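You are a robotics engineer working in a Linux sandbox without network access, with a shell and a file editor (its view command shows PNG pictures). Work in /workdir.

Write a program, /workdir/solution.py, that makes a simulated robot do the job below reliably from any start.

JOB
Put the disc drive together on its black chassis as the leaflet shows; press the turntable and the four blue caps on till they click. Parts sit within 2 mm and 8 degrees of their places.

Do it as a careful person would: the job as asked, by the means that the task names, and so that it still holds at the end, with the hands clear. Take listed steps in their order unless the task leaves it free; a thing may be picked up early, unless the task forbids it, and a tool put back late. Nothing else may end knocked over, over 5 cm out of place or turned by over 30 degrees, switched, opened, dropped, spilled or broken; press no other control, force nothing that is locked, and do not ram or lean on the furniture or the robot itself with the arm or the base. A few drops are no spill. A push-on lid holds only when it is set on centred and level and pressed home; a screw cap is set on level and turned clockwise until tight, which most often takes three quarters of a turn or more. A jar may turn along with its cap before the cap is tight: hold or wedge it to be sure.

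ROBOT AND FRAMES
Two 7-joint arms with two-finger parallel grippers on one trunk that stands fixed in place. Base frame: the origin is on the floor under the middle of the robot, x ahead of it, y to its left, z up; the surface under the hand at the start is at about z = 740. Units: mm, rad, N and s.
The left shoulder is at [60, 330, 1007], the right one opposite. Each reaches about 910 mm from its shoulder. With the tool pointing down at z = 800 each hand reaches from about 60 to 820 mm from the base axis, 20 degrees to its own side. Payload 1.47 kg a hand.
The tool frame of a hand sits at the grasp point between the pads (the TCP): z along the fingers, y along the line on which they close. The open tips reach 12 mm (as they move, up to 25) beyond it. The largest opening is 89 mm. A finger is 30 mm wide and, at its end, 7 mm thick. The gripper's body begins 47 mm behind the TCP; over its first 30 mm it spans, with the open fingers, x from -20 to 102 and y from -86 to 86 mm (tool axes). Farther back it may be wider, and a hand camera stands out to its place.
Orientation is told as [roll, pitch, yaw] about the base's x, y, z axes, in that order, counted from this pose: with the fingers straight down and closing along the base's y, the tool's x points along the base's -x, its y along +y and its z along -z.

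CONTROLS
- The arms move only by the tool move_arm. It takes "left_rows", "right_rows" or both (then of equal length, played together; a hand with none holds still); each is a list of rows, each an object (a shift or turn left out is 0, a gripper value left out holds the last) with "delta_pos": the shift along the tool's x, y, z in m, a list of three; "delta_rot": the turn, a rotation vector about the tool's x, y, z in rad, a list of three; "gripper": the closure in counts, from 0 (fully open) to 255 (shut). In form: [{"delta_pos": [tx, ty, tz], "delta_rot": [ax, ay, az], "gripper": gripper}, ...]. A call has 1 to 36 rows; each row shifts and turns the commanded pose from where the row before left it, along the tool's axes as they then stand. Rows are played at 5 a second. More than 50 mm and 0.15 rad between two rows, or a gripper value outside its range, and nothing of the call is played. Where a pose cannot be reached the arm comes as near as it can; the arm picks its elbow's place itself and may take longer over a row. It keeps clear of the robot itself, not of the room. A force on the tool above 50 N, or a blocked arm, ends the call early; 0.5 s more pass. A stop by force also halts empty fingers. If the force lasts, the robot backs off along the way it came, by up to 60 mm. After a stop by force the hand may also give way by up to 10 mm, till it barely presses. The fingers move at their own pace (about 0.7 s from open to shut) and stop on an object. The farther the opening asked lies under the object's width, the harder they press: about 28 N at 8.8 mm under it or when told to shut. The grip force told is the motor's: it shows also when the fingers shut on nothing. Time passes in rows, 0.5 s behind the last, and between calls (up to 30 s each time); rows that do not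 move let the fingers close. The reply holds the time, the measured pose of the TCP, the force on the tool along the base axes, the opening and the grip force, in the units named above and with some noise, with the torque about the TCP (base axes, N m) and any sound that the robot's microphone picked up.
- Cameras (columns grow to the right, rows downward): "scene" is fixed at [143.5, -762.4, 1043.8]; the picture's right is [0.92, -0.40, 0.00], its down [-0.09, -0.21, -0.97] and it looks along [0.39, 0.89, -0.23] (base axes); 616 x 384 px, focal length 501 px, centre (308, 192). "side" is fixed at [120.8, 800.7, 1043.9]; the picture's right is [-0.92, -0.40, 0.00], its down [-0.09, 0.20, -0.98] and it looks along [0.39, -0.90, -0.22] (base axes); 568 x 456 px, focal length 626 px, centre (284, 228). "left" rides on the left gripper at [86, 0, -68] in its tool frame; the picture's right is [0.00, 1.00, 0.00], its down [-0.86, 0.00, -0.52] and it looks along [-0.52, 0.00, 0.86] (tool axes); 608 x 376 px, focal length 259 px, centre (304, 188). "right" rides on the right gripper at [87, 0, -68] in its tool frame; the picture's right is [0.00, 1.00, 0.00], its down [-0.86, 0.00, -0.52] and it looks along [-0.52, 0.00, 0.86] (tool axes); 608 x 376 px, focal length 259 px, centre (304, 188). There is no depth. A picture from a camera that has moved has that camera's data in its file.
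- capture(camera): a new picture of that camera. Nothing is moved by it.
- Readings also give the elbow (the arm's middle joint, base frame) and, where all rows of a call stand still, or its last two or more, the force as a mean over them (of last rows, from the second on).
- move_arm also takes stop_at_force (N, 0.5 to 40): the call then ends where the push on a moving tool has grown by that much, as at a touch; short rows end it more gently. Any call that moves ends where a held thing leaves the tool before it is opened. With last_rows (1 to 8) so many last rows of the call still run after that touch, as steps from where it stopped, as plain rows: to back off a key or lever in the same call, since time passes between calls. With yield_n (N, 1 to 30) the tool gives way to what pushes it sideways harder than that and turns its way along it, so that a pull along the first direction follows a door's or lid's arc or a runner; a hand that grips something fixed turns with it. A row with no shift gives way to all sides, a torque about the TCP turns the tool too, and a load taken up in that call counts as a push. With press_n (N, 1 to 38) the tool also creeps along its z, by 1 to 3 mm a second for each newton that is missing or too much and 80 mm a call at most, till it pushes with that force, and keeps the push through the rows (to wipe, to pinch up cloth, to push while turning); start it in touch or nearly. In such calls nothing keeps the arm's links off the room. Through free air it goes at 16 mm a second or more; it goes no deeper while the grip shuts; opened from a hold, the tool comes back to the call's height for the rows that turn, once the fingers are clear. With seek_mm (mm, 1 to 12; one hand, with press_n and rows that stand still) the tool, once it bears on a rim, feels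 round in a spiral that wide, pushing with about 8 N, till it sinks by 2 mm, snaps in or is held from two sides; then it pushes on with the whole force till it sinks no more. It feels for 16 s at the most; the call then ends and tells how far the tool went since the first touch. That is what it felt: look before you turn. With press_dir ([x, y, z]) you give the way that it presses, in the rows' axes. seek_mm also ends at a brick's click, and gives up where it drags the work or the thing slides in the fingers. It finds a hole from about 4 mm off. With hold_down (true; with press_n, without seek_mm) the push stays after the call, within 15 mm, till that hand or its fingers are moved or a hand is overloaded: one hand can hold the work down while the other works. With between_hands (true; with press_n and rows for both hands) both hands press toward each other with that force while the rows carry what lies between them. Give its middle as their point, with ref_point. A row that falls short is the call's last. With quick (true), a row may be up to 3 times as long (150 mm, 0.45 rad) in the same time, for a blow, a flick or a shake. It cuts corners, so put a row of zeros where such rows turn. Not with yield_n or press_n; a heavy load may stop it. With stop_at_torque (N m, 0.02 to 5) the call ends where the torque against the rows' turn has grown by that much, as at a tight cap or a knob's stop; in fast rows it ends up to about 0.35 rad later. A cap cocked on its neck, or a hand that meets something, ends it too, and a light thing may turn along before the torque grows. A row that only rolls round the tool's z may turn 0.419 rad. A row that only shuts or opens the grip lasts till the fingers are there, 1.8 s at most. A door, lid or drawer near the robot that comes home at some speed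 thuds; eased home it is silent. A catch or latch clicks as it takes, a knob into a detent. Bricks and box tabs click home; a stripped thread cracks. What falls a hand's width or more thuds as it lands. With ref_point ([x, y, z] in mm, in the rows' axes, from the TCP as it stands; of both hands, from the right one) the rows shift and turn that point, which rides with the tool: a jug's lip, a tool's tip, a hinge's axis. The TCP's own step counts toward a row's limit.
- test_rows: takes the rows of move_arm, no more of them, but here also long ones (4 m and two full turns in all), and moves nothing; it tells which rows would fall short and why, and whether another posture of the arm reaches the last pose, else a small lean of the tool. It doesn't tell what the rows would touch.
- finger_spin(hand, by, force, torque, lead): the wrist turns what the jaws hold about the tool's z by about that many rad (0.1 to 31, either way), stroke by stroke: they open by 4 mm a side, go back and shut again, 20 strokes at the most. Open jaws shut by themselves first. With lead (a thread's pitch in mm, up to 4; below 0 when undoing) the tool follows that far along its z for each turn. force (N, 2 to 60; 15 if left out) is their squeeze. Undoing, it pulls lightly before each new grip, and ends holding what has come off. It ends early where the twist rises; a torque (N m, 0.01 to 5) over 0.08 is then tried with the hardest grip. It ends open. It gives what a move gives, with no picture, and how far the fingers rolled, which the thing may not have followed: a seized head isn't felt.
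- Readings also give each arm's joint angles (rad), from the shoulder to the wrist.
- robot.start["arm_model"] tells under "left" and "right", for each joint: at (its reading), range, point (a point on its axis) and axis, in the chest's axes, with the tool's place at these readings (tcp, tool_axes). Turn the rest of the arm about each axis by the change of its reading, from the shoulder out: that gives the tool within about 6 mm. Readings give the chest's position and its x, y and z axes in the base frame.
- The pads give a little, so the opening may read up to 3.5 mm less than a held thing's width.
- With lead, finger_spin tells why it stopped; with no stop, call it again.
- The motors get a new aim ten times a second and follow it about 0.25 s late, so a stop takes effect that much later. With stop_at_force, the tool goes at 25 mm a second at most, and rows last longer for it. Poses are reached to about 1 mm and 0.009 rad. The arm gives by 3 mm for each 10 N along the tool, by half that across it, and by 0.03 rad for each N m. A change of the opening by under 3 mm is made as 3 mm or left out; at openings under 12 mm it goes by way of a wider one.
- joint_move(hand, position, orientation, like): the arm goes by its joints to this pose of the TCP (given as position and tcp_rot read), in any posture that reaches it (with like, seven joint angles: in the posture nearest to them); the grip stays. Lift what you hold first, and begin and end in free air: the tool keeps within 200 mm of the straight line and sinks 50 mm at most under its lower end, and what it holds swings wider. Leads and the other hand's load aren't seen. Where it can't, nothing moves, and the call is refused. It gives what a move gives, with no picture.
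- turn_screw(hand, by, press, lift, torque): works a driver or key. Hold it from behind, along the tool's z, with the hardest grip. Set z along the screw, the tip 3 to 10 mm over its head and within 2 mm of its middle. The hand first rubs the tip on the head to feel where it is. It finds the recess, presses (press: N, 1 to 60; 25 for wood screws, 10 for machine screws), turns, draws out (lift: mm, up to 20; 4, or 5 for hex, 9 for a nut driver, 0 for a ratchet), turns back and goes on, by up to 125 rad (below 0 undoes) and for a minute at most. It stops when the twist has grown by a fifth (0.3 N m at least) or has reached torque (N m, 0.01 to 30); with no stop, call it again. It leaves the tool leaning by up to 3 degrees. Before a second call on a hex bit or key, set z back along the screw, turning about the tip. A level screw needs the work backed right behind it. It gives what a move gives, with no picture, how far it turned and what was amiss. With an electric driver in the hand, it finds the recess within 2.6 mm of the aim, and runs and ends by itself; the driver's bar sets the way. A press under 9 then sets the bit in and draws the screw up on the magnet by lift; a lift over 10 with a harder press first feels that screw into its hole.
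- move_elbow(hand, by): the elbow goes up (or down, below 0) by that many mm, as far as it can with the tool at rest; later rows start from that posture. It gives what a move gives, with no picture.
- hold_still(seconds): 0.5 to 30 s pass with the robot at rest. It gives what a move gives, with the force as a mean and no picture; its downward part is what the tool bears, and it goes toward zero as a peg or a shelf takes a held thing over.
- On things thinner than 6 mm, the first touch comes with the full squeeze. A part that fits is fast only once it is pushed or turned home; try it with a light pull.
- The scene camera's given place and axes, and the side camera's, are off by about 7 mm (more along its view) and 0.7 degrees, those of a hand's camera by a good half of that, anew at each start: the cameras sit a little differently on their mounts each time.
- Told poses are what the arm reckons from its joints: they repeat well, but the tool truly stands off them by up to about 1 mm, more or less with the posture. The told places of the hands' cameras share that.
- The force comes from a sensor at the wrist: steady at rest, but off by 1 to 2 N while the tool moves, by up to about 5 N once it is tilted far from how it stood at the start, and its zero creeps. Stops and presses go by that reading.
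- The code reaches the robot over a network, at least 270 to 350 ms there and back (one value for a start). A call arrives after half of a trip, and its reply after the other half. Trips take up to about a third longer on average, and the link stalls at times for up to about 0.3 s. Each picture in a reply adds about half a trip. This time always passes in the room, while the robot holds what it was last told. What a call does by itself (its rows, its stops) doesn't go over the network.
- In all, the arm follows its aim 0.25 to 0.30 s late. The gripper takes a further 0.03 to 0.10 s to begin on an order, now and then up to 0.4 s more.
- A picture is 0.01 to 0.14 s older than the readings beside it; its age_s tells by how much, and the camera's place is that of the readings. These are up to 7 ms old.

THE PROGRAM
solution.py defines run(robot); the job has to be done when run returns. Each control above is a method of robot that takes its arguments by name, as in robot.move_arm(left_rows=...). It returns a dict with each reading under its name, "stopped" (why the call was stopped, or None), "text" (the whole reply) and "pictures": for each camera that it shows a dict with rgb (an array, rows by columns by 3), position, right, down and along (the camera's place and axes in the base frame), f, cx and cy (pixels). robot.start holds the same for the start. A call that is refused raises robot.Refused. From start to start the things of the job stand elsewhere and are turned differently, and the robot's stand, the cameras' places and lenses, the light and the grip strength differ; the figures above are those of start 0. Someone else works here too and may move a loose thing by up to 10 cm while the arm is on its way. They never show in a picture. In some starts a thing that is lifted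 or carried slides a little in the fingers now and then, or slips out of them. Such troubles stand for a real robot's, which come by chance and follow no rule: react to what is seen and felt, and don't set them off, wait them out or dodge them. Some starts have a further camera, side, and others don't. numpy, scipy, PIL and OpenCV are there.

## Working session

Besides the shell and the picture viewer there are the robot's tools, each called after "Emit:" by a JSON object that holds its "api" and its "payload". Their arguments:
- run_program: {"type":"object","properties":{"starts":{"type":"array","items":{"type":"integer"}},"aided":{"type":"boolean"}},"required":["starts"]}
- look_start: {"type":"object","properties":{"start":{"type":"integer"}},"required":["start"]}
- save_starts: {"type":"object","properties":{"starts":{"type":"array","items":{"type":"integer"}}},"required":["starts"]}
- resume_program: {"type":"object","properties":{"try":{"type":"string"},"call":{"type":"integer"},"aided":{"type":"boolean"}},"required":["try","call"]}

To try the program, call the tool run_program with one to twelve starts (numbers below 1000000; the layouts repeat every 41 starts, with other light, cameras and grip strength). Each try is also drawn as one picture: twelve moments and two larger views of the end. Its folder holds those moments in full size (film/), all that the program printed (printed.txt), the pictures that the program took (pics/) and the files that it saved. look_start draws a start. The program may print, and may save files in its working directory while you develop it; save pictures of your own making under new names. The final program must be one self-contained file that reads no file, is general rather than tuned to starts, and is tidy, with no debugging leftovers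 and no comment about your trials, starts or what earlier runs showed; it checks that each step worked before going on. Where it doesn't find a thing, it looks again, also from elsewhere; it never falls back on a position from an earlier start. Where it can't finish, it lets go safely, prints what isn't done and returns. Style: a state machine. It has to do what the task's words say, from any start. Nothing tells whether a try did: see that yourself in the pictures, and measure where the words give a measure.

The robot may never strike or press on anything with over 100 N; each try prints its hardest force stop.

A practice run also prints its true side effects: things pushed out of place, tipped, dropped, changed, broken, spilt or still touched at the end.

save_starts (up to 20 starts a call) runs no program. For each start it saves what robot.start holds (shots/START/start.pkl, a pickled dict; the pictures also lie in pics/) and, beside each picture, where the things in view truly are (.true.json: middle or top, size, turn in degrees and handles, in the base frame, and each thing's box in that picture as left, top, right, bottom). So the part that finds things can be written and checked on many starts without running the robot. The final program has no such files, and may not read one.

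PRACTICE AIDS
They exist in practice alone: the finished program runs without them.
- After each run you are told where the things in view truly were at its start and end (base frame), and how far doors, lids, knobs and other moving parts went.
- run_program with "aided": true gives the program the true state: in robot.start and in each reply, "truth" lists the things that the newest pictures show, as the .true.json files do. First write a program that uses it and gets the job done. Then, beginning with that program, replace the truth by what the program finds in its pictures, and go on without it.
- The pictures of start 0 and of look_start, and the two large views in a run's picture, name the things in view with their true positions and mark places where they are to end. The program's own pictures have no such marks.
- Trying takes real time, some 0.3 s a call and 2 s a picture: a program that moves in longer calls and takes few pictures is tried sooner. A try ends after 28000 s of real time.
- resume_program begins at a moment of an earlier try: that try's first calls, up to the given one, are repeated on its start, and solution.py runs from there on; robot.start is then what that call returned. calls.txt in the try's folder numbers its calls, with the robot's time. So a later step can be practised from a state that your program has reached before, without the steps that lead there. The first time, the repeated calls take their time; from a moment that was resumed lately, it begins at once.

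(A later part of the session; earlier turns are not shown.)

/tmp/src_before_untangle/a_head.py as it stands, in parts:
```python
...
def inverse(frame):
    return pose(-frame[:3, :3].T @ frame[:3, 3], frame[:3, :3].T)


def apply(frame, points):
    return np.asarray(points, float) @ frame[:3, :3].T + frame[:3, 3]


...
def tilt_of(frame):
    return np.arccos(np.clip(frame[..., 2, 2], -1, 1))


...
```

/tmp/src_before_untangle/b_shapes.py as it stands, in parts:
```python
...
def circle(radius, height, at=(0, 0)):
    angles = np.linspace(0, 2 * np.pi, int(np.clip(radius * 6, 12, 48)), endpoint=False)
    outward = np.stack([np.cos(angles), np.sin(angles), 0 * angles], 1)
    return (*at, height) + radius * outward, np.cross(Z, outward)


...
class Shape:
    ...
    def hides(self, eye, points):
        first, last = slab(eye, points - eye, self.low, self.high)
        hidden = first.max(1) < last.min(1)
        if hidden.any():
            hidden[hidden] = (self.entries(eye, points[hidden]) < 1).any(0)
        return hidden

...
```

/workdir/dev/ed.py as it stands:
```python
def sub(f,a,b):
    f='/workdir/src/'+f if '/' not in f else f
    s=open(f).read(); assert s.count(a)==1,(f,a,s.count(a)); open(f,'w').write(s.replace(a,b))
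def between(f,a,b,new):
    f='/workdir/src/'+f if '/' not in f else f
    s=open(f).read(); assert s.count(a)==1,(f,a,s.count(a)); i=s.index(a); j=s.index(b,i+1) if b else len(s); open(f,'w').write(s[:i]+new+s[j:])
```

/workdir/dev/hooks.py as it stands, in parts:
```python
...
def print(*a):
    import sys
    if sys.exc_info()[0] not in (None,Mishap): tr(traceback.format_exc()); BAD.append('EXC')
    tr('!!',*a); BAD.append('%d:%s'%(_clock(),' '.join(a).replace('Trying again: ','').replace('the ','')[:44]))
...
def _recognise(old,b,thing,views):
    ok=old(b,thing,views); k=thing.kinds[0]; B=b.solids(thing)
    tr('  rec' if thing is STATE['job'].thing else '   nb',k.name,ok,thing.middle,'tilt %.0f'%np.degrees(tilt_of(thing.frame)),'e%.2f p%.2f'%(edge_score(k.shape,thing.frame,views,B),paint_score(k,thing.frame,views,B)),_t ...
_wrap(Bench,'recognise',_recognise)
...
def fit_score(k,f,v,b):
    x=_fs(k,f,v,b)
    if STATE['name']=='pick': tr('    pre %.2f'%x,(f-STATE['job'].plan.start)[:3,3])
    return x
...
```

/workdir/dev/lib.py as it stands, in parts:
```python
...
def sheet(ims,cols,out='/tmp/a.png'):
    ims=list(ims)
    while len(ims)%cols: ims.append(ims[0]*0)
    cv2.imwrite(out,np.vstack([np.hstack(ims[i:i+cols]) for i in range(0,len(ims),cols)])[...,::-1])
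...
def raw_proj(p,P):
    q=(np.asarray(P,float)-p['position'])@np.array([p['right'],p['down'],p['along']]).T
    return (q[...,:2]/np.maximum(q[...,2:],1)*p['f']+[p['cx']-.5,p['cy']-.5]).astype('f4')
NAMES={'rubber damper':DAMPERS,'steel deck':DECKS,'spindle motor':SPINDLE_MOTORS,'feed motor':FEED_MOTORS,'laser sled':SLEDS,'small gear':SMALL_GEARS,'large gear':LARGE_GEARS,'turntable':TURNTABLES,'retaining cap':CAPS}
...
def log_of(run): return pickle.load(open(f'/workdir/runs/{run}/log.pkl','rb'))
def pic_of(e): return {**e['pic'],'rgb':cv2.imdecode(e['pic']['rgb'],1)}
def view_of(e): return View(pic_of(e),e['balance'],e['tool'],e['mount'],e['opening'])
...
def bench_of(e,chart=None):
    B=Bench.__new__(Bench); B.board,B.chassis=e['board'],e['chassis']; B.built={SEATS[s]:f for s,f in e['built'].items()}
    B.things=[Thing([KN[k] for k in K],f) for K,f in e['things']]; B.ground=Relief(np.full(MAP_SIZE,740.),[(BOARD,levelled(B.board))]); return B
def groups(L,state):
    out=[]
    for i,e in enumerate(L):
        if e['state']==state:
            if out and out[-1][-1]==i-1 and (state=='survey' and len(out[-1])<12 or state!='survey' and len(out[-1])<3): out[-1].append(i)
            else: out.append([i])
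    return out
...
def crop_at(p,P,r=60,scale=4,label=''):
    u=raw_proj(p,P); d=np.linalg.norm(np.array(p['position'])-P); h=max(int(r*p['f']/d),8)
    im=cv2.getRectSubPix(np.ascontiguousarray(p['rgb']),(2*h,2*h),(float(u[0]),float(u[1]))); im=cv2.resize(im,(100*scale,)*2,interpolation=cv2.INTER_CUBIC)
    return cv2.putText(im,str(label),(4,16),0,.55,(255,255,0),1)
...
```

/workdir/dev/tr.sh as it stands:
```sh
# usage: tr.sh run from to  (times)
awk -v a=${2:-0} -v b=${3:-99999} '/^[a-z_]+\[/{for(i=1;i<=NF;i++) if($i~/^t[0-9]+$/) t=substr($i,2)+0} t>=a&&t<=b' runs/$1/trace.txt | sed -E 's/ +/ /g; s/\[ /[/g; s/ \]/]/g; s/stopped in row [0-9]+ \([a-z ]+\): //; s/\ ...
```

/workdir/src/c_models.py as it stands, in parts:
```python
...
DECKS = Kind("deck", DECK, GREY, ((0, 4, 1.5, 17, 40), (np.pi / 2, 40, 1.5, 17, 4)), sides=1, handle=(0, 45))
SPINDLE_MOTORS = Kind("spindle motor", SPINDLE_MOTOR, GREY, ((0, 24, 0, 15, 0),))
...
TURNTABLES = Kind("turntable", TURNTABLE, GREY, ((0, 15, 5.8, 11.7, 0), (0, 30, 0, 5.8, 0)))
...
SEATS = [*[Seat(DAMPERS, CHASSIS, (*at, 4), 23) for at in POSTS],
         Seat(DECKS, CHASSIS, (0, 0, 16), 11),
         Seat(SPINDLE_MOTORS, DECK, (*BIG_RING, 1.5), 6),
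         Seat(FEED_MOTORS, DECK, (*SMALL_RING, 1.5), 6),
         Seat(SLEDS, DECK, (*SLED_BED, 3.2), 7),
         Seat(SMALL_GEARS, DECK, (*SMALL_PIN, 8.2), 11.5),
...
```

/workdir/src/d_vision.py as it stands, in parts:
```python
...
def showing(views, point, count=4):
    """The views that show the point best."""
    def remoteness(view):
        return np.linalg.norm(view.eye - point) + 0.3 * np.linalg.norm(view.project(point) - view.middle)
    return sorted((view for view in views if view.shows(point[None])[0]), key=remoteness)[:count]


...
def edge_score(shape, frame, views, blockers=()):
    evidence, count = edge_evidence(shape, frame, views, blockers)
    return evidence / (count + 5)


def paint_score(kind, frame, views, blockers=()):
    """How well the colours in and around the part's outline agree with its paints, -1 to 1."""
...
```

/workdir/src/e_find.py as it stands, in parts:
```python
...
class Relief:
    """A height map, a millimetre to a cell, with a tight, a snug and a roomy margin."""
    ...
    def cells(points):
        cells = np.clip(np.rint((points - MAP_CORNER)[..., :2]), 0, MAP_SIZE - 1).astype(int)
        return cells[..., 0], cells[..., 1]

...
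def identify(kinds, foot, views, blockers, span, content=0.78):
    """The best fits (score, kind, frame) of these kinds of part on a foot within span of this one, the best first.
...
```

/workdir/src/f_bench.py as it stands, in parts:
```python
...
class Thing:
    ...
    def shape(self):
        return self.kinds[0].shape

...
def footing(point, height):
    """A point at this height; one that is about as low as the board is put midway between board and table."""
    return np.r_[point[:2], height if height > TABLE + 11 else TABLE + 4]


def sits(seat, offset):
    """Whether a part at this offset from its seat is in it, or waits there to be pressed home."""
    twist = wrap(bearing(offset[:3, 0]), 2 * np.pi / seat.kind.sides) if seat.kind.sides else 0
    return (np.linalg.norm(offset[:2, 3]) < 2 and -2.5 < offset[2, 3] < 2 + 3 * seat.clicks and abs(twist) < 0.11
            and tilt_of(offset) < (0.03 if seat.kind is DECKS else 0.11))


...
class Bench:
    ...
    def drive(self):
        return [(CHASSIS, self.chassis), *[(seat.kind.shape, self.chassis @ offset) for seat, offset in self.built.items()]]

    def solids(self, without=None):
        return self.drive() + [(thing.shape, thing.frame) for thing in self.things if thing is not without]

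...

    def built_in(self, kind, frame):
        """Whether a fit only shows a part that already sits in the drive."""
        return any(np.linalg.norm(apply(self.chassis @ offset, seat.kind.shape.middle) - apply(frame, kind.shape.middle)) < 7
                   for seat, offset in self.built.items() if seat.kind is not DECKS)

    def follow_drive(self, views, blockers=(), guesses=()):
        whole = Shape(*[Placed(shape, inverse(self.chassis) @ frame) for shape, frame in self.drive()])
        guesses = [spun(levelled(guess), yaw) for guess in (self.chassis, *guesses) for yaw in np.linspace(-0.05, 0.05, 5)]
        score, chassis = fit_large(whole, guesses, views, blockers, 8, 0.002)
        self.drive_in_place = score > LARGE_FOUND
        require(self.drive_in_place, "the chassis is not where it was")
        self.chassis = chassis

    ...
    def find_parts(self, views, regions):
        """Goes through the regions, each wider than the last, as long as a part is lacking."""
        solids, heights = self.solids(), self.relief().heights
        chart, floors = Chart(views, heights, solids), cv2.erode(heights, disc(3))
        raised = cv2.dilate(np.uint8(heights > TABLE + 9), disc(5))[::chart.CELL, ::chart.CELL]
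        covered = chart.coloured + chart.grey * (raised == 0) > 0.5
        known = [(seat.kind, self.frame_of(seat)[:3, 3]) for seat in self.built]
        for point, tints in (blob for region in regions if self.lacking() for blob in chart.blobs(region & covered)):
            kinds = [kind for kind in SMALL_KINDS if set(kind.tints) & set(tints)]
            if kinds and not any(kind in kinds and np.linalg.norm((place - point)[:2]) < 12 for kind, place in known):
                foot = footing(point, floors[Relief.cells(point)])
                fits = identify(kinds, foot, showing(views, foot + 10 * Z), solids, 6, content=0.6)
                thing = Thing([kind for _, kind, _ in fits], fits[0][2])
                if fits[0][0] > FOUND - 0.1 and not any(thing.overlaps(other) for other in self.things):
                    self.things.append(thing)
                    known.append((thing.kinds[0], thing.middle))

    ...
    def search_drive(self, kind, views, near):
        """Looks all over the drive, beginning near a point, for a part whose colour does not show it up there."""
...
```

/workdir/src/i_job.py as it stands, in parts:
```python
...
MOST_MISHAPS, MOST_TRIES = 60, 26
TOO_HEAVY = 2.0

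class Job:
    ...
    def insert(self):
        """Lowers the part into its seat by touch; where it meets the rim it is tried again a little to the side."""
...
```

```bash
cd /workdir; cat src/c_* src/d_*
```

```text
# ---------------------------------------------------------------- the gripper and the kit

GREEN, WOOD, ORANGE, GOLD, BLUE, RED, LIGHT, DARK = range(8)
GREY = (LIGHT, DARK)
TABLE = 740.0
WIDEST, RELEASE = 88.8, 5.0


def tip_reach(opening):
    """How far the fingertips stand beyond the TCP."""
    return np.sqrt(55 ** 2 - (opening / 2 - 9.4) ** 2) - 30


def gripper_outline(opening):
    """Boxes that cover the fingers and their links in the hand camera's picture."""
    tip, half = tip_reach(opening), opening / 2
    boxes = ((31, -0.1, 8.3, 0, 60), (26, 3, 10, 14, 60), (38, 3, 24, 37, 80))
    return Shape(*[Box(length, thickness, tip - far, tip - near, at=(0, side * (half + inner + thickness / 2)))
                   for side in (-1, 1) for length, inner, thickness, near, far in boxes])


def gripper_points(width):
    """Points on the gripper, from gripping this width to letting it go; those farther up have room to spare."""
    tip, half = tip_reach(width), width / 2
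    across = half + np.array([0.5, 4, 7, 7 + RELEASE / 2])
    points = np.vstack([lattice(np.linspace(-15, 15, 11), across, [tip]),
                        lattice((-15, 15), across[::3], tip - np.arange(4, 37, 4)),
                        lattice((-12, 0, 12), [half + 15], [tip - 16]),
                        lattice((-20, 0, 20), [half + 24], [tip - 36]),
                        lattice((-22, 22), (0, 30, half + 50), [-42]),
                        lattice((-42, 42), (0, 30, 60), (-62, -100)),
                        lattice((68, 90, 110), (0, 22), (-44, -70, -95)),
                        lattice([-66], (0, 28), (-102, -135, -168)),
                        lattice((-52, 0, 52), (0, 52), (-190, -240, -290))])
    return np.vstack([points, points * (1, -1, 1)])


FINGER_LINES = (((15, 47.5, 10.2), (15, 51.3, 10.2)), ((15, 52.2, 10), (15, 52.2, -2)),
                ((12, 45, 10.9), (-12, 45, 10.9)), ((-15, 44.8, 6), (-15, 44.8, -23)))
OPEN_FINGERS = Shape(Marks(*[along_line(*np.multiply(ends, (1, side, 1))) for side in (-1, 1) for ends in FINGER_LINES]))

POSTS = [(55, 41), (-55, 41), (-55, -41), (55, -41)]
BIG_RING, SMALL_RING, SLED_BED = (-33, 4), (-27.5, -30.8), (22, 4)
SMALL_PIN, LARGE_PIN = (-10.45, -33.15), (12.05, -29.15)

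BOARD = Shape(Box(700, 310, -8, 0), *[Box(10, 70, -1, 7, at=(x, 50)) for x in (-176, -254)],
              Cylinder(5.5, -1, 2, at=(338, 143)))
LEAFLET = Shape(Box(460, 320, -3, 3, at=(0, 160)))
LEAFLET_SLOPE = np.radians(61)
CHASSIS = Shape(Box(156, 126, 0, 4, GREY),
                *[Box(156, 3, 0, 11, GREY, (0, y)) for y in (-61.5, 61.5)],
                *[Box(3, 126, 0, 11, GREY, (x, 0)) for x in (-76.5, 76.5)],
                *[Cylinder(2, 3, 26, at=at) for at in POSTS])
DECK = Shape(Box(128, 98, 1.2, 1.5, GREY), Box(40, 4, 1, 17, at=(0, 45)),
             Cylinder(14.1, 1, 7.5, at=BIG_RING), Cylinder(9.9, 1, 7.4, at=SMALL_RING),
             *[Cylinder(radius, 1, top, at=at) for at in (SMALL_PIN, LARGE_PIN) for radius, top in ((4, 9), (1.4, 19))],
             *[Box(4, 7, 1, 11, (DARK,), (x, y)) for x in (-5, 49) for y in (-8, 16)],
             *[Box(52, 2.4, 7.8, 9.6, at=(22, y)) for y in (-8, 16)],
             Marks(circle(12.7, 7.5, BIG_RING), circle(8.7, 7.4, SMALL_RING), *[circle(2.5, 1.5, at) for at in POSTS]))
DAMPER = Shape(Cylinder(7.5, 0, 3.5, (ORANGE,)), Cylinder(6, 3, 9, (ORANGE,)), Cylinder(7.5, 8.5, 12.3, (ORANGE,)),
               Marks(circle(2.1, 0), circle(2.1, 12.3)))
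SPINDLE_MOTOR = Shape(Cylinder(11.8, 0, 15.2, (*GREY, GREEN, WOOD)), Cylinder(4, 14, 16.5, (GOLD, WOOD)),
                      Cylinder(1.4, 15, 24.5))
FEED_MOTOR = Shape(Cylinder(7.9, 0, 7.6, (GOLD, ORANGE)), Cylinder(7.4, 7, 18.8, (GOLD, ORANGE)))
SLED = Shape(Box(26, 36, 4.7, 16.8, (GOLD,)), *[Box(26, 4, 0, 5, (GOLD,), (0, y)) for y in (-16, 16)],
             Cylinder(5, 16, 17.5, (BLUE, *GREY)))
SMALL_GEAR = Shape(Cylinder(8.4, 0, 5.6, (RED,)), Cylinder(6, 5.6, 13.5, (RED,)), Marks(circle(1.6, 0), circle(1.6, 13.5)))
LARGE_GEAR = Shape(Cylinder(12, 0, 5.8, (LIGHT,)), Cylinder(6, 5.8, 13.6, (LIGHT,)), Marks(circle(1.6, 0), circle(1.6, 13.6)))
TURNTABLE = Shape(Cylinder(14.7, 0, 5.8, GREY), Cylinder(7.3, 5.8, 11.8, (DARK,)), Marks(circle(10.4, 5.8), circle(1.6, 0)))
CAP = Shape(Cylinder(7, 0, 13, (BLUE,)), Marks(circle(2.3, 0), circle(7, 10.5)))


@dataclass(eq=False)
class Kind:
    """A kind of part. A hold is (yaw of the fingers, width, lowest and highest height to grip, length to grip)."""
    name: str
    shape: Shape
    tints: tuple
    holds: tuple
    sides: int = 0
    handle: tuple = (0, 0)
    reversible: bool = False


DAMPERS = Kind("damper", DAMPER, (ORANGE, RED), ((0, 15, 0, 12, 0),), reversible=True)
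DECKS = Kind("deck", DECK, GREY, ((0, 4, 1.5, 17, 40), (np.pi / 2, 40, 1.5, 17, 4)), sides=1, handle=(0, 45))
SPINDLE_MOTORS = Kind("spindle motor", SPINDLE_MOTOR, GREY, ((0, 24, 0, 15, 0),))
FEED_MOTORS = Kind("feed motor", FEED_MOTOR, (GOLD, ORANGE), ((0, 16, 0, 19, 0),))
SLEDS = Kind("sled", SLED, (GOLD,), ((np.pi / 2, 26, 0, 16, 36), (0, 36, 0, 16, 26)), sides=2)
SMALL_GEARS = Kind("small gear", SMALL_GEAR, (RED,), ((0, 12, 5.5, 13.5, 0), (0, 17.5, 0, 5.5, 0)))
LARGE_GEARS = Kind("large gear", LARGE_GEAR, GREY, ((0, 12, 5.5, 13.5, 0), (0, 24.5, 0, 5.5, 0)))
TURNTABLES = Kind("turntable", TURNTABLE, GREY, ((0, 15, 5.8, 11.7, 0), (0, 30, 0, 5.8, 0)))
CAPS = Kind("cap", CAP, (BLUE,), ((0, 14, 0, 13, 0),))
SMALL_KINDS = (DAMPERS, SPINDLE_MOTORS, FEED_MOTORS, SLEDS, SMALL_GEARS, LARGE_GEARS, TURNTABLES, CAPS)


@dataclass(eq=False)
class Seat:
    """Where a part belongs: its place on a base, and how far above that it first meets what guides it."""
    kind: Kind
    base: Shape
    place: tuple
    mouth: float
    clicks: bool = False


SEATS = [*[Seat(DAMPERS, CHASSIS, (*at, 4), 23) for at in POSTS],
         Seat(DECKS, CHASSIS, (0, 0, 16), 11),
         Seat(SPINDLE_MOTORS, DECK, (*BIG_RING, 1.5), 6),
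         Seat(FEED_MOTORS, DECK, (*SMALL_RING, 1.5), 6),
         Seat(SLEDS, DECK, (*SLED_BED, 3.2), 7),
         Seat(SMALL_GEARS, DECK, (*SMALL_PIN, 8.2), 11.5),
         Seat(LARGE_GEARS, DECK, (*LARGE_PIN, 8.2), 11.5),
         Seat(TURNTABLES, SPINDLE_MOTOR, (0, 0, 16.5), 8.5, clicks=True),
         *[Seat(CAPS, CHASSIS, (*at, 17.5), 9.5, clicks=True) for at in POSTS]]

# ---------------------------------------------------------------- pictures and edge fitting

CAMERA_AXES = np.array([[0, 1, 0], [-0.856, 0, -0.517], [-0.517, 0, 0.856]]).T
MOUNT = pose((86.5, 0, -68), Rotation.from_matrix(CAMERA_AXES).as_matrix())
BOARD_COLOUR = np.array([89.0, 128.0, 96.0])
FAINT = 10.0


def chroma(rgb):
    logs = np.log(np.asarray(rgb, np.float32) + 6)
    return logs[..., 0] - logs[..., 1], logs[..., 2] - logs[..., 1]


def board_colour(picture):
    """How the green board looks to this camera."""
    rgb = np.asarray(picture["rgb"], np.float32)
    red, blue = chroma(rgb)
    green = (red < -0.2) & (blue < -0.05) & (rgb[..., 1] > 35)
    return np.median(rgb[green], 0) if green.mean() > 0.01 else BOARD_COLOUR


def tints_of(rgb):
    """The colour class of each pixel of a picture that is balanced on the board."""
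    red, blue = chroma(rgb)
    return np.select([(blue > 0.2) & (red < -0.05), (red > 0.4) & (red + blue > 0.15), (blue < -0.55) & (red > 0.33),
                      blue < -0.55, (red < -0.17) & (blue < -0.1), (red > 0.04) & (blue < -0.17), rgb[..., 1] > 88],
                     [BLUE, RED, ORANGE, GOLD, GREEN, WOOD, LIGHT], DARK).astype(np.uint8)


def camera_axes(picture):
    return Rotation.from_matrix(np.array([picture["right"], picture["down"], picture["along"]]).T).as_matrix()


class View:
    """A picture with the pose of its camera: a mount on the tool, or without an opening, in the room."""

    def __init__(self, picture, balance, tool, mount=np.eye(4), opening=None):
        self.tool, self.mount, self.opening = tool, mount, opening
        self.fingers = [] if opening is None else [(gripper_outline(opening), tool)]
        self.focal = picture["f"]
        self.middle = np.array([picture["cx"], picture["cy"]]) - 0.5
        self.rgb = cv2.GaussianBlur(np.asarray(picture["rgb"], np.float32), (0, 0), 0.6)
        self.rgb *= np.float32(BOARD_COLOUR / balance)
        self.size = np.array(self.rgb.shape[1::-1])
        self.tints = tints_of(self.rgb)
        across, down = (cv2.Sobel(self.rgb, cv2.CV_32F, *d, scale=1 / 8) for d in ((1, 0), (0, 1)))
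        self.tensor = [(a * b).sum(2) for a, b in ((across, across), (across, down), (down, down))]

    @property
    def camera(self):
        return self.tool @ self.mount

    @property
    def eye(self):
        return self.camera[:3, 3]

    def project(self, points):
        local = apply(inverse(self.camera), points)
        return self.focal * local[..., :2] / np.maximum(local[..., 2:], 1.0) + self.middle

    def rays(self, pixels):
        flat = (np.asarray(pixels, float) - self.middle) / self.focal
        return np.concatenate([flat, np.ones_like(flat[..., :1])], -1) @ self.camera[:3, :3].T

    def frames(self, points, border=3):
        pixels = self.project(points)
        return ((pixels > border) & (pixels < self.size - 1 - border)).all(-1)

    def shows(self, points, blockers=()):
        """Which points lie in the picture with neither the fingers nor a blocker in front of them."""
        seen = self.frames(points)
        for shape, frame in (*self.fingers, *blockers):
            into = inverse(frame)
            seen[seen] = ~shape.hides(apply(into, self.eye), apply(into, points[seen]))
        return seen

    def colours_at(self, pixels):
        pixels = np.float32(pixels)
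        return cv2.remap(self.rgb, pixels[..., 0], pixels[..., 1], cv2.INTER_CUBIC, borderMode=cv2.BORDER_REPLICATE)

    def tints_at(self, points):
        columns, rows = np.clip(np.rint(self.project(points)), 0, self.size - 1).astype(int).T
        return self.tints[rows, columns]


def showing(views, point, count=4):
    """The views that show the point best."""
    def remoteness(view):
        return np.linalg.norm(view.eye - point) + 0.3 * np.linalg.norm(view.project(point) - view.middle)
    return sorted((view for view in views if view.shows(point[None])[0]), key=remoteness)[:count]


class Outline:
    """Where a shape's edges fall in a view, and how they move when the shape does."""

    def __init__(self, view, shape, frame, blockers=(), own=False):
        self.view = view
        points, directions = shape.edges(apply(inverse(frame), view.eye))
        points, directions = apply(frame, points), directions @ frame[:3, :3].T
        tangents = view.project(points + 0.1 * directions) - view.project(points)
        keep = view.frames(points) if own else view.shows(points, blockers)
        keep &= np.linalg.norm(tangents, axis=1) > 0.01
        self.points = points[keep]
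        self.pixels = view.project(self.points)
        self.tangents = unit(tangents[keep])
        self.normals = self.tangents[:, ::-1] * [-1, 1]
        self.flow = np.stack([view.project(self.points + 0.01 * axis) - self.pixels for axis in np.eye(3)], 2) * 100
        self.push = np.einsum("ni,nij->nj", self.normals, self.flow)

    def __len__(self):
        return len(self.points)

    def slopes(self, pivot):
        """Pixels across each edge for a shift along, and a turn about, each axis through the pivot."""
        return np.hstack([self.push, np.cross(self.points - pivot, self.push)])

    def support(self, shifts):
        """For each shift of the shape, the summed evidence (0 to 1 a point) of edges that run its way."""
        if not len(self):
            return np.zeros(len(shifts))
        columns, rows = (np.float32(self.pixels[:, i] + shifts @ self.flow[:, i].T) for i in range(2))
        xx, xy, yy = (cv2.remap(image, columns, rows, cv2.INTER_LINEAR) for image in self.view.tensor)
        a, b = np.float32(self.normals.T)
        across = np.maximum(xx * (a * a) + xy * (2 * a * b) + yy * (b * b), 0)
        strength = np.maximum(np.sqrt(across) - np.sqrt(np.abs(xx + yy - across)), 0)
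        return (strength / (strength + FAINT)).sum(1)

    def gaps(self, reach, view=None):
        """The distance in pixels to the best edge within reach across each point, and its weight."""
        if not len(self):
            return np.zeros(0), np.zeros(0)
        view = view or self.view
        steps = np.arange(-reach - 0.75, reach + 0.76, 0.25)
        line = self.pixels[:, None] + steps[:, None] * self.normals[:, None]
        colours = sum(view.colours_at(line + side * self.tangents[:, None]) for side in (-1, 0, 1)) / 3
        slope, steps = np.linalg.norm(colours[:, 4:] - colours[:, :-4], axis=2), steps[3:-3]
        before, at, after = slope[:, :-2], slope[:, 1:-1], slope[:, 2:]
        strength = (at > before) * (at >= after) * at / (at + 1.5 * FAINT)
        best = np.arange(len(self)), (strength * np.exp(-(steps / reach) ** 2)).argmax(1)
        bend = np.minimum(before[best] - 2 * at[best] + after[best], -1e-6)
        gaps = steps[best[1]] + 0.25 * np.clip(0.5 * (before[best] - after[best]) / bend, -1, 1)
        return gaps, np.where(strength[best] > 0.15, strength[best], 0)

    def likeness(self, view):
        """The share of these edges that a later view of the same camera shows at the same pixels."""
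        (gaps, weights), (new_gaps, new_weights) = self.gaps(4), self.gaps(4, view)
        return np.average(np.r_[np.abs(gaps - new_gaps) < 0.8, 1], weights=np.r_[weights * new_weights, 0.1])


def robust_step(slopes, gaps, weights, reach, pull, spread):
    """The step that closes the gaps, outliers aside, and lies within about spread of pull."""
    step = np.zeros(len(spread))
    for _ in range(6):
        weighted = slopes.T * weights / (1 + ((gaps - slopes @ step) / (0.35 * reach)) ** 2)
        step = np.linalg.solve(weighted @ slopes + np.diag(spread ** -2.0), weighted @ gaps + pull / spread ** 2)
    return step


def slide(shape, frame, views, span, blockers=(), depth=0.0):
    """The frame shifted, by up to span sideways and depth in height, to where its edges fit best."""
    sideways = np.linspace(-span, span, 2 * int(min(span / 0.75, 14)) + 1)
    heights = np.linspace(-depth, depth, 2 * int(min(depth / 1.3, 4)) + 1)
    shifts = lattice(sideways, sideways, heights)
    support = sum(Outline(view, shape, frame, blockers).support(shifts) for view in views)
    return shifted(frame, shifts[np.argmax(support)])


def refine(shape, frame, views, spread, blockers=(), prior=None, axes=np.eye(3), reaches=(2.5, 1.8, 1.3, 1.0)):
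    """The frame that fits the edges best. spread is the doubt of the prior along and about the axes.
    Outlines may look a little swollen or shrunk, which says nothing about distance."""
    prior, basis = frame if prior is None else prior, np.kron(np.eye(2), axes)
    spread = np.r_[spread, 0.3 / np.linalg.norm(shape.high - shape.low)]
    for reach in reaches:
        outlines = [Outline(view, shape, frame, blockers) for view in views]
        middle = apply(frame, shape.middle)
        slopes = np.vstack([np.c_[o.slopes(middle) @ basis, (o.push * (o.points - middle)).sum(1)] for o in outlines])
        gaps, weights = joined([o.gaps(reach) for o in outlines])
        centre = pose(shape.middle)
        pull = difference(prior @ centre, frame @ centre) @ basis
        step = robust_step(slopes, gaps, weights, reach, np.r_[pull, 0], spread)
        frame = nudged(frame @ centre, basis @ step[:6]) @ inverse(centre)
    return frame


def edge_evidence(shape, frame, views, blockers=()):
    """The summed evidence for the points of the shape's visible edges, and their number."""
    outlines = [Outline(view, shape, frame, blockers) for view in views]
    return sum(o.support(np.zeros((1, 3)))[0] for o in outlines), sum(map(len, outlines))


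def edge_score(shape, frame, views, blockers=()):
    evidence, count = edge_evidence(shape, frame, views, blockers)
    return evidence / (count + 5)


def paint_score(kind, frame, views, blockers=()):
    """How well the colours in and around the part's outline agree with its paints, -1 to 1."""
    shape, into = kind.shape, inverse(frame)
    worth = np.array([[(tint in solid.paint) * 2 - 1 if solid.paint else 0 for tint in range(8)] for solid in shape.solids])
    agreed, counted = 0, 10
    for view in views:
        outline = view.project(apply(frame, shape.hull))
        low, high = np.maximum(outline.min(0) - 4, 0), np.minimum(outline.max(0) + 4, view.size - 1)
        step = max((high - low).max() / 24, 1)
        pixels = lattice(np.arange(low[0], high[0], step), np.arange(low[1], high[1], step))
        points = view.eye + unit(view.rays(pixels)) * np.linalg.norm(apply(frame, shape.middle) - view.eye)
        entries = shape.entries(apply(into, view.eye), apply(into, points))
        inside = np.isfinite(entries.min(0))
        points[inside] = view.eye + (points[inside] - view.eye) * entries.min(0)[inside, None]
        tints = view.tints_at(points)
        marks = np.where(inside, worth[entries.argmin(0), tints], -1 * np.isin(tints, kind.tints))
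        marks = marks[view.shows(points, blockers)]
        agreed, counted = agreed + marks.sum(), counted + np.abs(marks).sum()
    return agreed / counted
```

```bash
cd /workdir; cat dev/ed.py; cat runs/01[57]_*/trace.txt runs/018_*/trace.txt runs/024_*/trace.txt | grep "    load" | awk '{k=$2; if(NF==4) k=$2"_"$3; v=$NF; n[k]++; if(!(k in mx)||v>mx[k]) mx[k]=v; if(!(k in mn)||v<mn[k]) mn[k]=v; s[k]+=v} END{for(k in n) print k,n[k],mn[k],s[k]/n[k],mx[k]}'; grep -H "    load" runs/01[57]_*/trace.txt runs/018_*/trace.txt runs/024_*/trace.txt | grep -v deck | awk '$NF>0.9' | head -20
```

```text
def sub(f,a,b):
    f='/workdir/src/'+f if '/' not in f else f
    s=open(f).read(); assert s.count(a)==1,(f,a,s.count(a)); open(f,'w').write(s.replace(a,b))
def between(f,a,b,new):
    f='/workdir/src/'+f if '/' not in f else f
    s=open(f).read(); assert s.count(a)==1,(f,a,s.count(a)); i=s.index(a); j=s.index(b,i+1) if b else len(s); open(f,'w').write(s[:i]+new+s[j:])
large_gear 40 -0.3 0.1025 0.4
spindle_motor 46 -0.4 0.330435 0.8
cap 149 -0.3 0.109396 1.2
sled 57 -0.2 0.233333 0.6
damper 156 -0.6 0.0974359 0.7
turntable 42 -0.5 0.12619 2.0
feed_motor 52 -0.1 0.219231 0.6
deck 41 -0.2 1.32927 1.9
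small_gear 38 -0.4 0.0736842 0.5
runs/017_start246/trace.txt:    load cap 1.2
runs/024_start398/trace.txt:    load turntable 2.0
```

```bash
cd /workdir; for s in 394 400; do echo == $s; grep -n "TEST drop" runs/024_start$s/trace.txt; n=$(grep -n "TEST drop" runs/024_start$s/trace.txt | tail -1 | cut -d: -f1); sed -n "$n,+22p" runs/024_start$s/trace.txt | sed -E 's/ +/ /g; s/\[ /[/g; s/ \]/]/g' | cut -c1-170; done
```

```text
== 394
110:!! Trying again: TEST drop spindle motor.
177:!! Trying again: TEST drop sled.
276:!! Trying again: TEST drop cap.
!! Trying again: TEST drop cap.
recover[cap] t2125 #253
survey[cap] t2131 #253
Traceback (most recent call last):
 File "solution.py", line 1357, in run
 state = state()
 File "solution.py", line 1727, in <lambda>
 old=getattr(cls,name); setattr(cls,name,lambda self,*a,**k:f(old,self,*a,**k))
 ~^^^^^^^^^^^^^^^^^
 File "solution.py", line 1762, in f
 r=old(job)
 File "solution.py", line 1484, in survey
 self.bench.take_stock(views)
 ~~~~~~~~~~~~~~~~~~~~~^^^^^^^
 File "solution.py", line 1727, in <lambda>
 old=getattr(cls,name); setattr(cls,name,lambda self,*a,**k:f(old,self,*a,**k))
 ~^^^^^^^^^^^^^^^^^
 File "solution.py", line 1774, in _stock
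 old(b,views); T={(t['name'],tuple(t['centre'])):t for v in views for t in v.truth or [] if t['name'] in NAMES}.values()
 ~~~^^^^^^^^^
 File "solution.py", line 898, in take_stock
 self.find_parts(views, (chart.free_table(self.board), chart.free_table(self.board, notch=88)))
 ~~~~~~~~~~~~~~~^^^^^^^^^^^^^^^^^^^^^^^^^^^^^^^^^^^^^^^^^^^^^^^^^^^^^^^^^^^^^^^^^^^^^^^^^^^^^^^
== 400
102:!! Trying again: TEST drop feed motor.
162:!! Trying again: TEST drop large gear.
355:!! Trying again: TEST drop cap.
!! Trying again: TEST drop cap.
recover[cap] t2421 #350
survey[cap] t2426 #350
 elbow l [0.5 -0.5 -0.7 2.3 -0.4 1.3 -1.3] -> [0.1 -0.4 -0.4 2.3 -0.2 1.2 -1.5] tool [0.1 -0.3 -0.5]
 large 0.42 board [-0.2 1. 0.2]
 stock 3 + 12 chassis [579.8 -49.5 746.3]
 odd ['cap'] [586. -38.9 766.6] TRUE cap d[0. -1.1 8.4] tilt 61
 cpu 14
examine[cap] t2479 #362
 rec cap True [586.2 -40.6 775.3] tilt 64 e0.55 p0.81 TRUE cap d[-0.2 0.6 -0.3] tilt 61
!! Trying again: the cap can't be gripped as it lies.
recover[cap] t2502 #365
survey[cap] t2519 #365
 large 0.44 board [0. 3.4 -0.7]
 stock 4 + 12 chassis [580.2 -49.6 746.3]
 odd ['cap'] [586.7 -38.8 764.] TRUE cap d[-0.7 -1.2 11.] tilt 61
 odd ['spindle motor', 'large gear', 'turntable'] [341.2 361.4 753.9] TRUE damper d[199.8 -356.4 4.1] tilt 0
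 cpu 16
examine[cap] t2568 #377
 elbow r [-0.2 -0.1 0.7 2.4 0.5 0.6 -1.1] -> [-0.2 -0.1 0.7 2.4 0.5 0.6 -1.1] tool [-0.1 0. 0.]
 rec cap True [584.9 -38.9 775.] tilt 61 e0.48 p0.81 TRUE cap d[1.1 -1.1 0.] tilt 61
!! Trying again: the cap can't be gripped as it lies.
recover[cap] t2593 #380
```

```bash
cd /workdir; rm -f /tmp/a.png; cat > /tmp/v.py <<'E'
exec(open('dev/lib.py').read())
ims=[]
for s,P in ((370,[664,2,777]),(383,[626,75,772]),(394,[516,-6,772]),(400,[588,-39,775])):
    L=log_of(f'024_start{s}'); P=np.array(P,float)
    idx=[i for i,e in enumerate(L) if any(np.linalg.norm(np.array(t['centre'])-P)<4 and t['name'] in NAMES for t in e['truth'] or [])]
    T=[t for t in L[idx[-1]]['truth'] if np.linalg.norm(np.array(t['centre'])-P)<4]
    print(s,idx[0],idx[-1],T)
    def rem(i):
        p=L[i]['pic']; u=raw_proj(p,P); return np.linalg.norm(np.array(p['position'])-P)+0.3*np.linalg.norm(u-[304,188])
    idx.sort(key=rem); got=[]
    for i in idx:
        if all(np.linalg.norm(np.array(L[i]['pic']['position'])-L[j]['pic']['position'])>60 for j in got): got.append(i)
        if len(got)==3: break
    ims+=[crop_at(pic_of(L[i]),P,55,3,f'{s} {i}') for i in got]
sheet(ims,6)
E
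python /tmp/v.py
```

```text
370 106 1114 [{'name': 'spindle motor', 'centre': [664.0, 2.0, 777.0], 'size': [24.0, 24.0, 25.0], 'yaw': 63.0, 'tilt': 90, 'foot_top_z': [763.0, 791.0]}]
383 77 955 [{'name': 'spindle motor', 'centre': [626.0, 75.0, 772.0], 'size': [24.0, 24.0, 25.0], 'yaw': 162.0, 'tilt': 62, 'foot_top_z': [752.0, 793.0]}]
394 253 828 [{'name': 'retaining cap', 'centre': [516.0, -6.0, 772.0], 'size': [14.0, 14.0, 13.0], 'yaw': -102.0, 'tilt': 0, 'foot_top_z': [766.0, 779.0]}]
400 350 907 [{'name': 'retaining cap', 'centre': [588.0, -39.0, 775.0], 'size': [14.0, 14.0, 13.0], 'yaw': 83.0, 'tilt': 63, 'foot_top_z': [764.0, 785.0]}]
```

View /tmp/a.png

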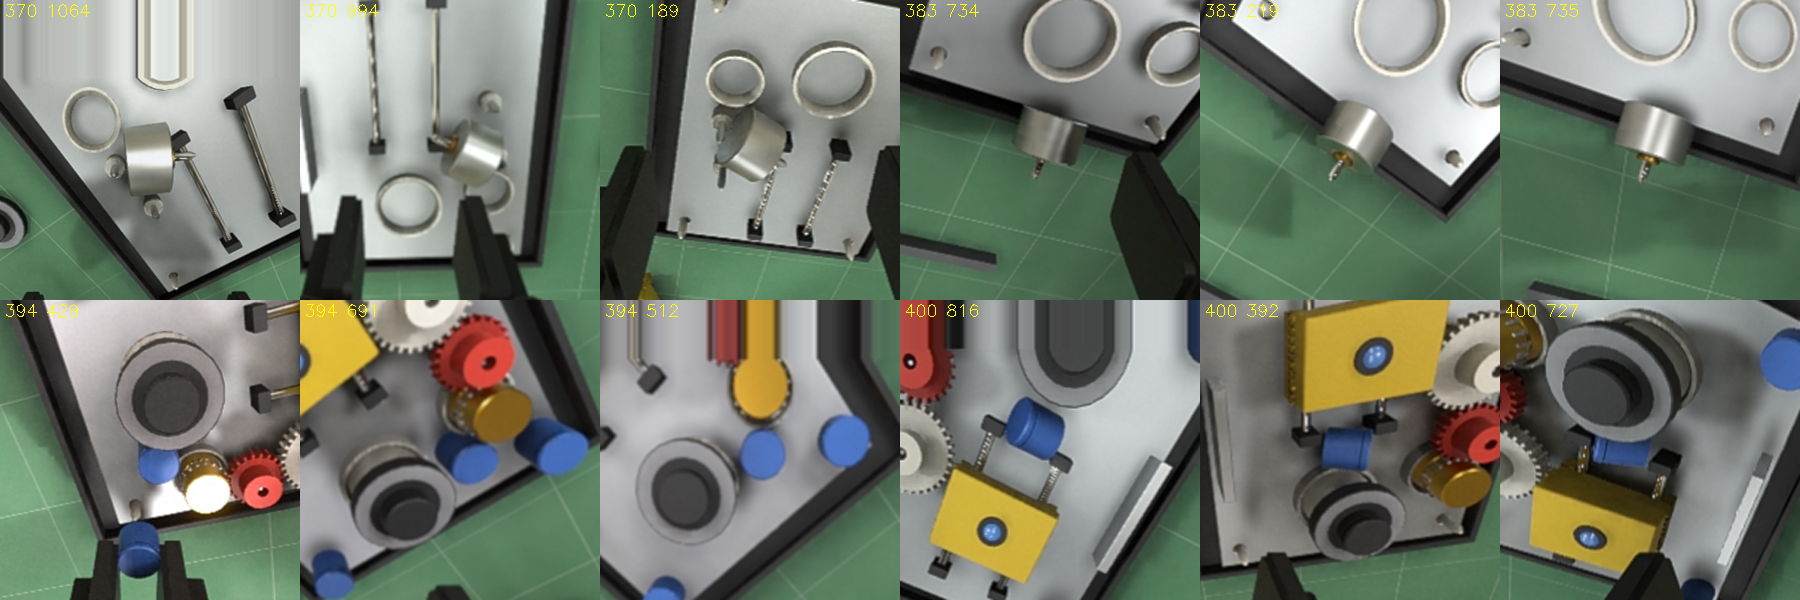

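```bash
cd /workdir; for s in 370 383; do echo == $s; n=$(grep -n "TEST drop spindle" runs/024_start$s/trace.txt | tail -1 | cut -d: -f1); sed -n "$n,+150p" runs/024_start$s/trace.txt | grep -v "File \|^    [a-z^~ ].*self\|~~\|\^\^\|elbow\|cpu\|recover\|old(\|state()" | sed -E 's/ +/ /g; s/\[ /[/g; s/ \]/]/g' | cut -c1-150 | head -42; done
```

```text
== 370
!! Trying again: TEST drop spindle motor.
survey[spindle motor] t607 #106
Traceback (most recent call last):
ValueError: need at least one array to concatenate

!! Trying again: need at least one array to concatenate.
survey[spindle motor] t671 #118
 stock 12 + 5 chassis [680.2 -3.1 748.2]
 odd ['small gear', 'damper'] [841.6 478.3 749.4] TRUE damper d[-119.6 -426.3 8.6] tilt 0
 odd ['small gear', 'damper'] [858.2 478.3 749.4] TRUE damper d[-136.2 -426.3 8.6] tilt 0
 odd ['small gear', 'damper'] [824.1 477.8 751.6] TRUE damper d[-102.1 -425.8 6.4] tilt 0
 missed spindle motor [664.0, 2.0, 777.0] 90
examine[spindle motor] t718 #130
 rec large gear True [472.3 -292.4 746.8] tilt 0 e0.62 p0.55 TRUE large gear d[-0.3 0.4 -0.8] tilt 0
examine[spindle motor] t758 #133
 rec turntable True [575.2 17. 753.8] tilt 0 e0.70 p0.80 TRUE turntable d[-0.2 0. 0.2] tilt 0
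search[spindle motor] t770 #136
examine[spindle motor] t781 #139
 rec spindle motor True [634.2 -2.3 756.9] tilt 85 e0.48 p-0.00 TRUE spindle motor d[29.8 4.3 20.1] tilt 90
 nb turntable True [575.1 17.1 753.8] tilt 0 e0.69 p0.75 TRUE turntable d[-0.1 -0.1 0.2] tilt 0
!! Trying again: the spindle motor can't be gripped as it lies.
survey[spindle motor] t845 #142
 stock 12 + 5 chassis [680.5 -3. 748.6]
 odd ['spindle motor', 'turntable', 'large gear'] [416.3 458.4 759.9] TRUE cap d[53.7 -267.4 -13.9] tilt 0
 odd ['spindle motor', 'turntable', 'large gear'] [428.5 479.9 755.8] TRUE cap d[41.5 -288.9 -9.8] tilt 0
 odd ['spindle motor', 'turntable', 'large gear'] [391. 452.8 765.8] TRUE cap d[79. -261.8 -19.8] tilt 0
 missed spindle motor [664.0, 2.0, 777.0] 90
examine[spindle motor] t896 #154
 rec spindle motor False [391. 452.8 765.8] tilt 61 e0.03 p0.51 TRUE cap d[79. -261.8 -19.8] tilt 0
!! Trying again: the spindle motor is not where it was.
survey[spindle motor] t942 #157
 stock 11 + 5 chassis [680.1 -2.9 748.1]
 odd ['small gear', 'damper'] [832.7 478.3 757.3] TRUE damper d[-110.7 -426.3 0.7] tilt 0
 odd ['spindle motor', 'turntable', 'large gear'] [442.4 395.8 760.3] TRUE cap d[27.6 -204.8 -14.3] tilt 0
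 missed spindle motor [664.0, 2.0, 777.0] 90
examine[spindle motor] t992 #169
== 383
!! Trying again: TEST drop spindle motor.
survey[spindle motor] t459 #77
 stock 9 + 5 chassis [631.1 -0.3 748.5]
 missed spindle motor [626.0, 75.0, 772.0] 62
examine[spindle motor] t510 #89
 rec large gear True [472.9 -56.9 754.7] tilt 0 e0.62 p0.49 TRUE large gear d[0.1 -0.1 -0.7] tilt 0
examine[spindle motor] t534 #92
 rec turntable True [504.9 -4.9 753.8] tilt 0 e0.68 p0.82 TRUE turntable d[0.1 -0.1 0.2] tilt 0
search[spindle motor] t543 #95
examine[spindle motor] t554 #98
 rec spindle motor True [639.4 -57.7 755.8] tilt 38 e0.53 p0.06 TRUE damper d[32.6 2.7 2.2] tilt 0
!! Trying again: the spindle motor can't be gripped as it lies.
survey[spindle motor] t611 #101
 stock 11 + 5 chassis [631.4 -0.2 748.5]
 odd ['spindle motor', 'large gear', 'turntable'] [383.7 367.6 758.5] TRUE small gear d[98.3 -281.6 -4.5] tilt 0
 odd ['spindle motor', 'turntable', 'large gear'] [390. 408.5 750.6] TRUE small gear d[92. -322.5 3.4] tilt 0
 missed spindle motor [626.0, 75.0, 772.0] 62
examine[spindle motor] t656 #113
 rec spindle motor False [383.7 367.6 758.5] tilt 60 e0.14 p0.80 TRUE small gear d[98.3 -281.6 -4.5] tilt 0
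!! Trying again: the spindle motor is not where it was.
survey[spindle motor] t693 #116
 stock 11 + 5 chassis [631.1 -0.2 748.3]
 odd ['small gear', 'damper'] [779.3 478.3 757.9] TRUE spindle motor d[-153.3 -403.3 14.1] tilt 62
 odd ['spindle motor', 'turntable', 'large gear'] [387.8 317.4 751.3] TRUE small gear d[94.2 -231.4 2.7] tilt 0
 missed spindle motor [626.0, 75.0, 772.0] 62
examine[spindle motor] t741 #128
 rec spindle motor False [387.8 317.4 751.3] tilt 115 e0.08 p0.95 TRUE small gear d[94.2 -231.4 2.7] tilt 0
!! Trying again: the spindle motor is not where it was.
survey[spindle motor] t782 #131
 stock 9 + 5 chassis [631. -0.2 748.6]
 missed spindle motor [626.0, 75.0, 772.0] 62
examine[spindle motor] t830 #143
 rec cap True [544. -362.4 746.5] tilt 0 e0.64 p0.72 TRUE cap d[0. -0.6 -0.5] tilt 0
examine[spindle motor] t869 #146
 rec large gear True [473. -56.9 754.7] tilt 0 e0.64 p0.51 TRUE large gear d[-0. -0.1 -0.7] tilt 0
examine[spindle motor] t880 #149
 rec turntable True [505.1 -4.9 753.8] tilt 0 e0.70 p0.82 TRUE turntable d[-0.1 -0.1 0.2] tilt 0
search[spindle motor] t890 #152
examine[spindle motor] t901 #155
 rec spindle motor True [631. -57.4 754.4] tilt 43 e0.48 p0.00 TRUE damper d[41. 2.4 3.6] tilt 0
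!! Trying again: the spindle motor can't be gripped as it lies.
survey[spindle motor] t965 #158
```

```bash
cd /workdir; cat src/b_*
```

```text
# ---------------------------------------------------------------- shapes

SPACING = 1.6
SKIN = 0.12


def along_line(start, end):
    """Evenly spread points on a line, and its direction at each."""
    start, end = np.array(start, float), np.array(end, float)
    count = int(np.clip(np.linalg.norm(end - start) / SPACING, 1, 40))
    share = (np.arange(count)[:, None] + 0.5) / count
    return start + share * (end - start), np.tile(unit(end - start), (count, 1))


def joined(pieces):
    return tuple(np.concatenate(column) for column in zip(*pieces))


def lattice(*values):
    return np.stack(np.meshgrid(*values, indexing="ij"), -1).reshape(-1, len(values)).astype(float)


def slab(start, ray, low, high):
    """Where rays enter and leave the space between two bounds, as shares of their length."""
    ray = np.where(np.abs(ray) < 1e-9, 1e-9, ray)
    a, b = (low - start) / ray, (high - start) / ray
    return np.minimum(a, b), np.maximum(a, b)


class Marks:
    """Edges without a solid behind them: holes, grooves and printed lines."""

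    def __init__(self, *curves):
        self.lines = joined(curves)
        self.low, self.high = self.lines[0].min(0), self.lines[0].max(0)

    def edges(self, eye):
        return self.lines


def circle(radius, height, at=(0, 0)):
    angles = np.linspace(0, 2 * np.pi, int(np.clip(radius * 6, 12, 48)), endpoint=False)
    outward = np.stack([np.cos(angles), np.sin(angles), 0 * angles], 1)
    return (*at, height) + radius * outward, np.cross(Z, outward)


class Cylinder:
    def __init__(self, radius, bottom, top, paint=(), at=(0, 0)):
        self.radius, self.paint, self.at = radius, paint, np.array([*at, 0.0])
        self.low, self.high = self.at + (-radius, -radius, bottom), self.at + (radius, radius, top)
        self.rims = [circle(radius, bottom, at), circle(radius, top, at)]

    def edges(self, eye):
        offset = (eye - self.at)[:2]
        if np.linalg.norm(offset) < 1.3 * self.radius:
            return joined(self.rims)
        spread = np.arccos(self.radius / np.linalg.norm(offset))
        feet = [self.at + self.radius * heading(bearing(offset) + side * spread) for side in (-1, 1)]
        return joined(self.rims + [along_line(foot + Z * self.low[2], foot + Z * self.high[2]) for foot in feet])

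    def entry(self, eye, points):
        """The share of the way from the eye to each point at which the solid begins (inf: missed)."""
        start, ray = eye - self.at, points - eye
        first, last = slab(start[2], ray[:, 2], self.low[2] + SKIN, self.high[2] - SKIN)
        a = np.maximum((ray[:, :2] ** 2).sum(1), 1e-9)
        b = ray[:, :2] @ start[:2]
        square = b * b - a * (start[:2] @ start[:2] - (self.radius - SKIN) ** 2)
        root = np.sqrt(np.maximum(square, 0))
        first, last = np.maximum(first, (-b - root) / a), np.minimum(last, (-b + root) / a)
        return np.where((square > 0) & (first < last) & (last > 0), first, np.inf)


class Box:
    def __init__(self, length, width, bottom, top, paint=(), at=(0, 0)):
        self.low = np.array([at[0] - length / 2, at[1] - width / 2, bottom], float)
        self.high = np.array([at[0] + length / 2, at[1] + width / 2, top], float)
        self.paint = paint
        corners = lattice(*zip(self.low, self.high))
        self.lines = joined([along_line(corners[i], corners[i | bit])
                             for bit in (1, 2, 4) for i in range(8) if not i & bit])

    def edges(self, eye):
        return self.lines

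    def entry(self, eye, points):
        first, last = slab(eye, points - eye, self.low + SKIN, self.high - SKIN)
        first, last = first.max(1), last.min(1)
        return np.where((first < last) & (last > 0), first, np.inf)


class Placed:
    """A shape as one piece of a larger one."""

    def __init__(self, shape, frame):
        self.shape, self.frame, self.into = shape, frame, inverse(frame)
        self.low, self.high = apply(frame, shape.hull).min(0), apply(frame, shape.hull).max(0)

    def edges(self, eye):
        points, directions = self.shape.edges(apply(self.into, eye))
        return apply(self.frame, points), directions @ self.frame[:3, :3].T

    def entry(self, eye, points):
        return self.shape.entries(apply(self.into, eye), apply(self.into, points)).min(0)


class Shape:
    """A thing built of upright cylinders, boxes and marks, in its own frame."""

    def __init__(self, *pieces):
        self.pieces = pieces
        self.solids = [piece for piece in pieces if not isinstance(piece, Marks)]
        self.low = np.min([piece.low for piece in pieces], 0)
        self.high = np.max([piece.high for piece in pieces], 0)
        self.middle = (self.low + self.high) / 2
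        self.hull = joined([piece.edges(Z * 1e3) for piece in pieces])[0]

    def entries(self, eye, points):
        return np.array([solid.entry(eye, points) for solid in self.solids]).reshape(len(self.solids), len(points))

    def hides(self, eye, points):
        first, last = slab(eye, points - eye, self.low, self.high)
        hidden = first.max(1) < last.min(1)
        if hidden.any():
            hidden[hidden] = (self.entries(eye, points[hidden]) < 1).any(0)
        return hidden

    def edges(self, eye):
        """The points of the edges and outlines that the eye sees, and their directions."""
        points, directions = joined([piece.edges(eye) for piece in self.pieces])
        seen = ~self.hides(eye, points)
        return points[seen], directions[seen]
```

```bash
cd /workdir; python - <<'E'
import sys; sys.path.insert(0,'dev')
from ed import *
between('f_bench.py','    def built_in(','    def follow_drive','''    def built_in(self, kind, frame):
        """Whether a fit only shows the drive: it lies buried in it, or where a part already sits."""
        middle = apply(frame, kind.shape.middle)
        core = middle + circle(4, 0)[0]
        buried = np.any([shape.hides(1e5 * Z, apply(inverse(place), core)) for shape, place in self.drive()], 0)
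        taken = [apply(self.chassis @ offset, seat.kind.shape.middle)
                 for seat, offset in self.built.items() if seat.kind is not DECKS]
        return buried.mean() > 0.5 or any(np.linalg.norm(place - middle) < 7 for place in taken)

''')
sub('f_bench.py','''            if kinds and not any(kind in kinds and np.linalg.norm((place - point)[:2]) < 12 for kind, place in known):
                foot = footing(point, floors[Relief.cells(point)])
                fits = identify(kinds, foot, showing(views, foot + 10 * Z), solids, 6, content=0.6)
''','''            foot = footing(point, floors[Relief.cells(point)])
            new = not any(kind in kinds and np.linalg.norm((place - point)[:2]) < 12 for kind, place in known)
            if kinds and new and (best_views := showing(views, foot + 10 * Z)):
                fits = identify(kinds, foot, best_views, solids, 6, content=0.6)
''')
sub('i_job.py','TOO_HEAVY = 2.0','TOO_HEAVY = 1.6')
E
cat > /tmp/s.py <<'E'
exec(open('dev/lib.py').read())
import time
for s,kind,P in ((370,SPINDLE_MOTORS,[664,2,777]),(383,SPINDLE_MOTORS,[626,75,772]),(398,TURNTABLES,[611,186,759])):
    L=log_of(f'024_start{s}'); G=groups(L,'search')
    G=[g for g in G if L[g[0]]['seat'] is not None and SEATS[L[g[0]]['seat']].kind is kind][:2]
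    for g in G:
        B=bench_of(L[g[0]]); V=[view_of(L[i]) for i in g]; t=time.time(); n=len(B.things)
        B.follow_drive(V)
        try: B.search_drive(kind,V,np.array(P)+[20,20,0.]); th=B.things[-1]; print(s,g,th.middle,np.degrees(tilt_of(th.frame)),'score %.2f'%fit_score(kind,th.frame,V,B.solids(th)),'err',th.middle-P,'%.0fs'%(time.time()-t))
        except Mishap as e: print(s,g,e,'%.0fs'%(time.time()-t))
        F=identify([kind],np.array(P)-[0,0,12.],V,B.drive(),4)[0]; print('    at truth',round(F[0],2),apply(F[2],kind.shape.middle)-P,np.degrees(tilt_of(F[2])),'e%.2f p%.2f'%(edge_score(kind.shape,F[2],V,B.drive()),paint_score(kind,F[2],V,B.drive())))
E
python /tmp/s.py
```

```text
Still running in the background as job /tmp/bash_jobs.1000/9e0708659112 (pid 20937).
```

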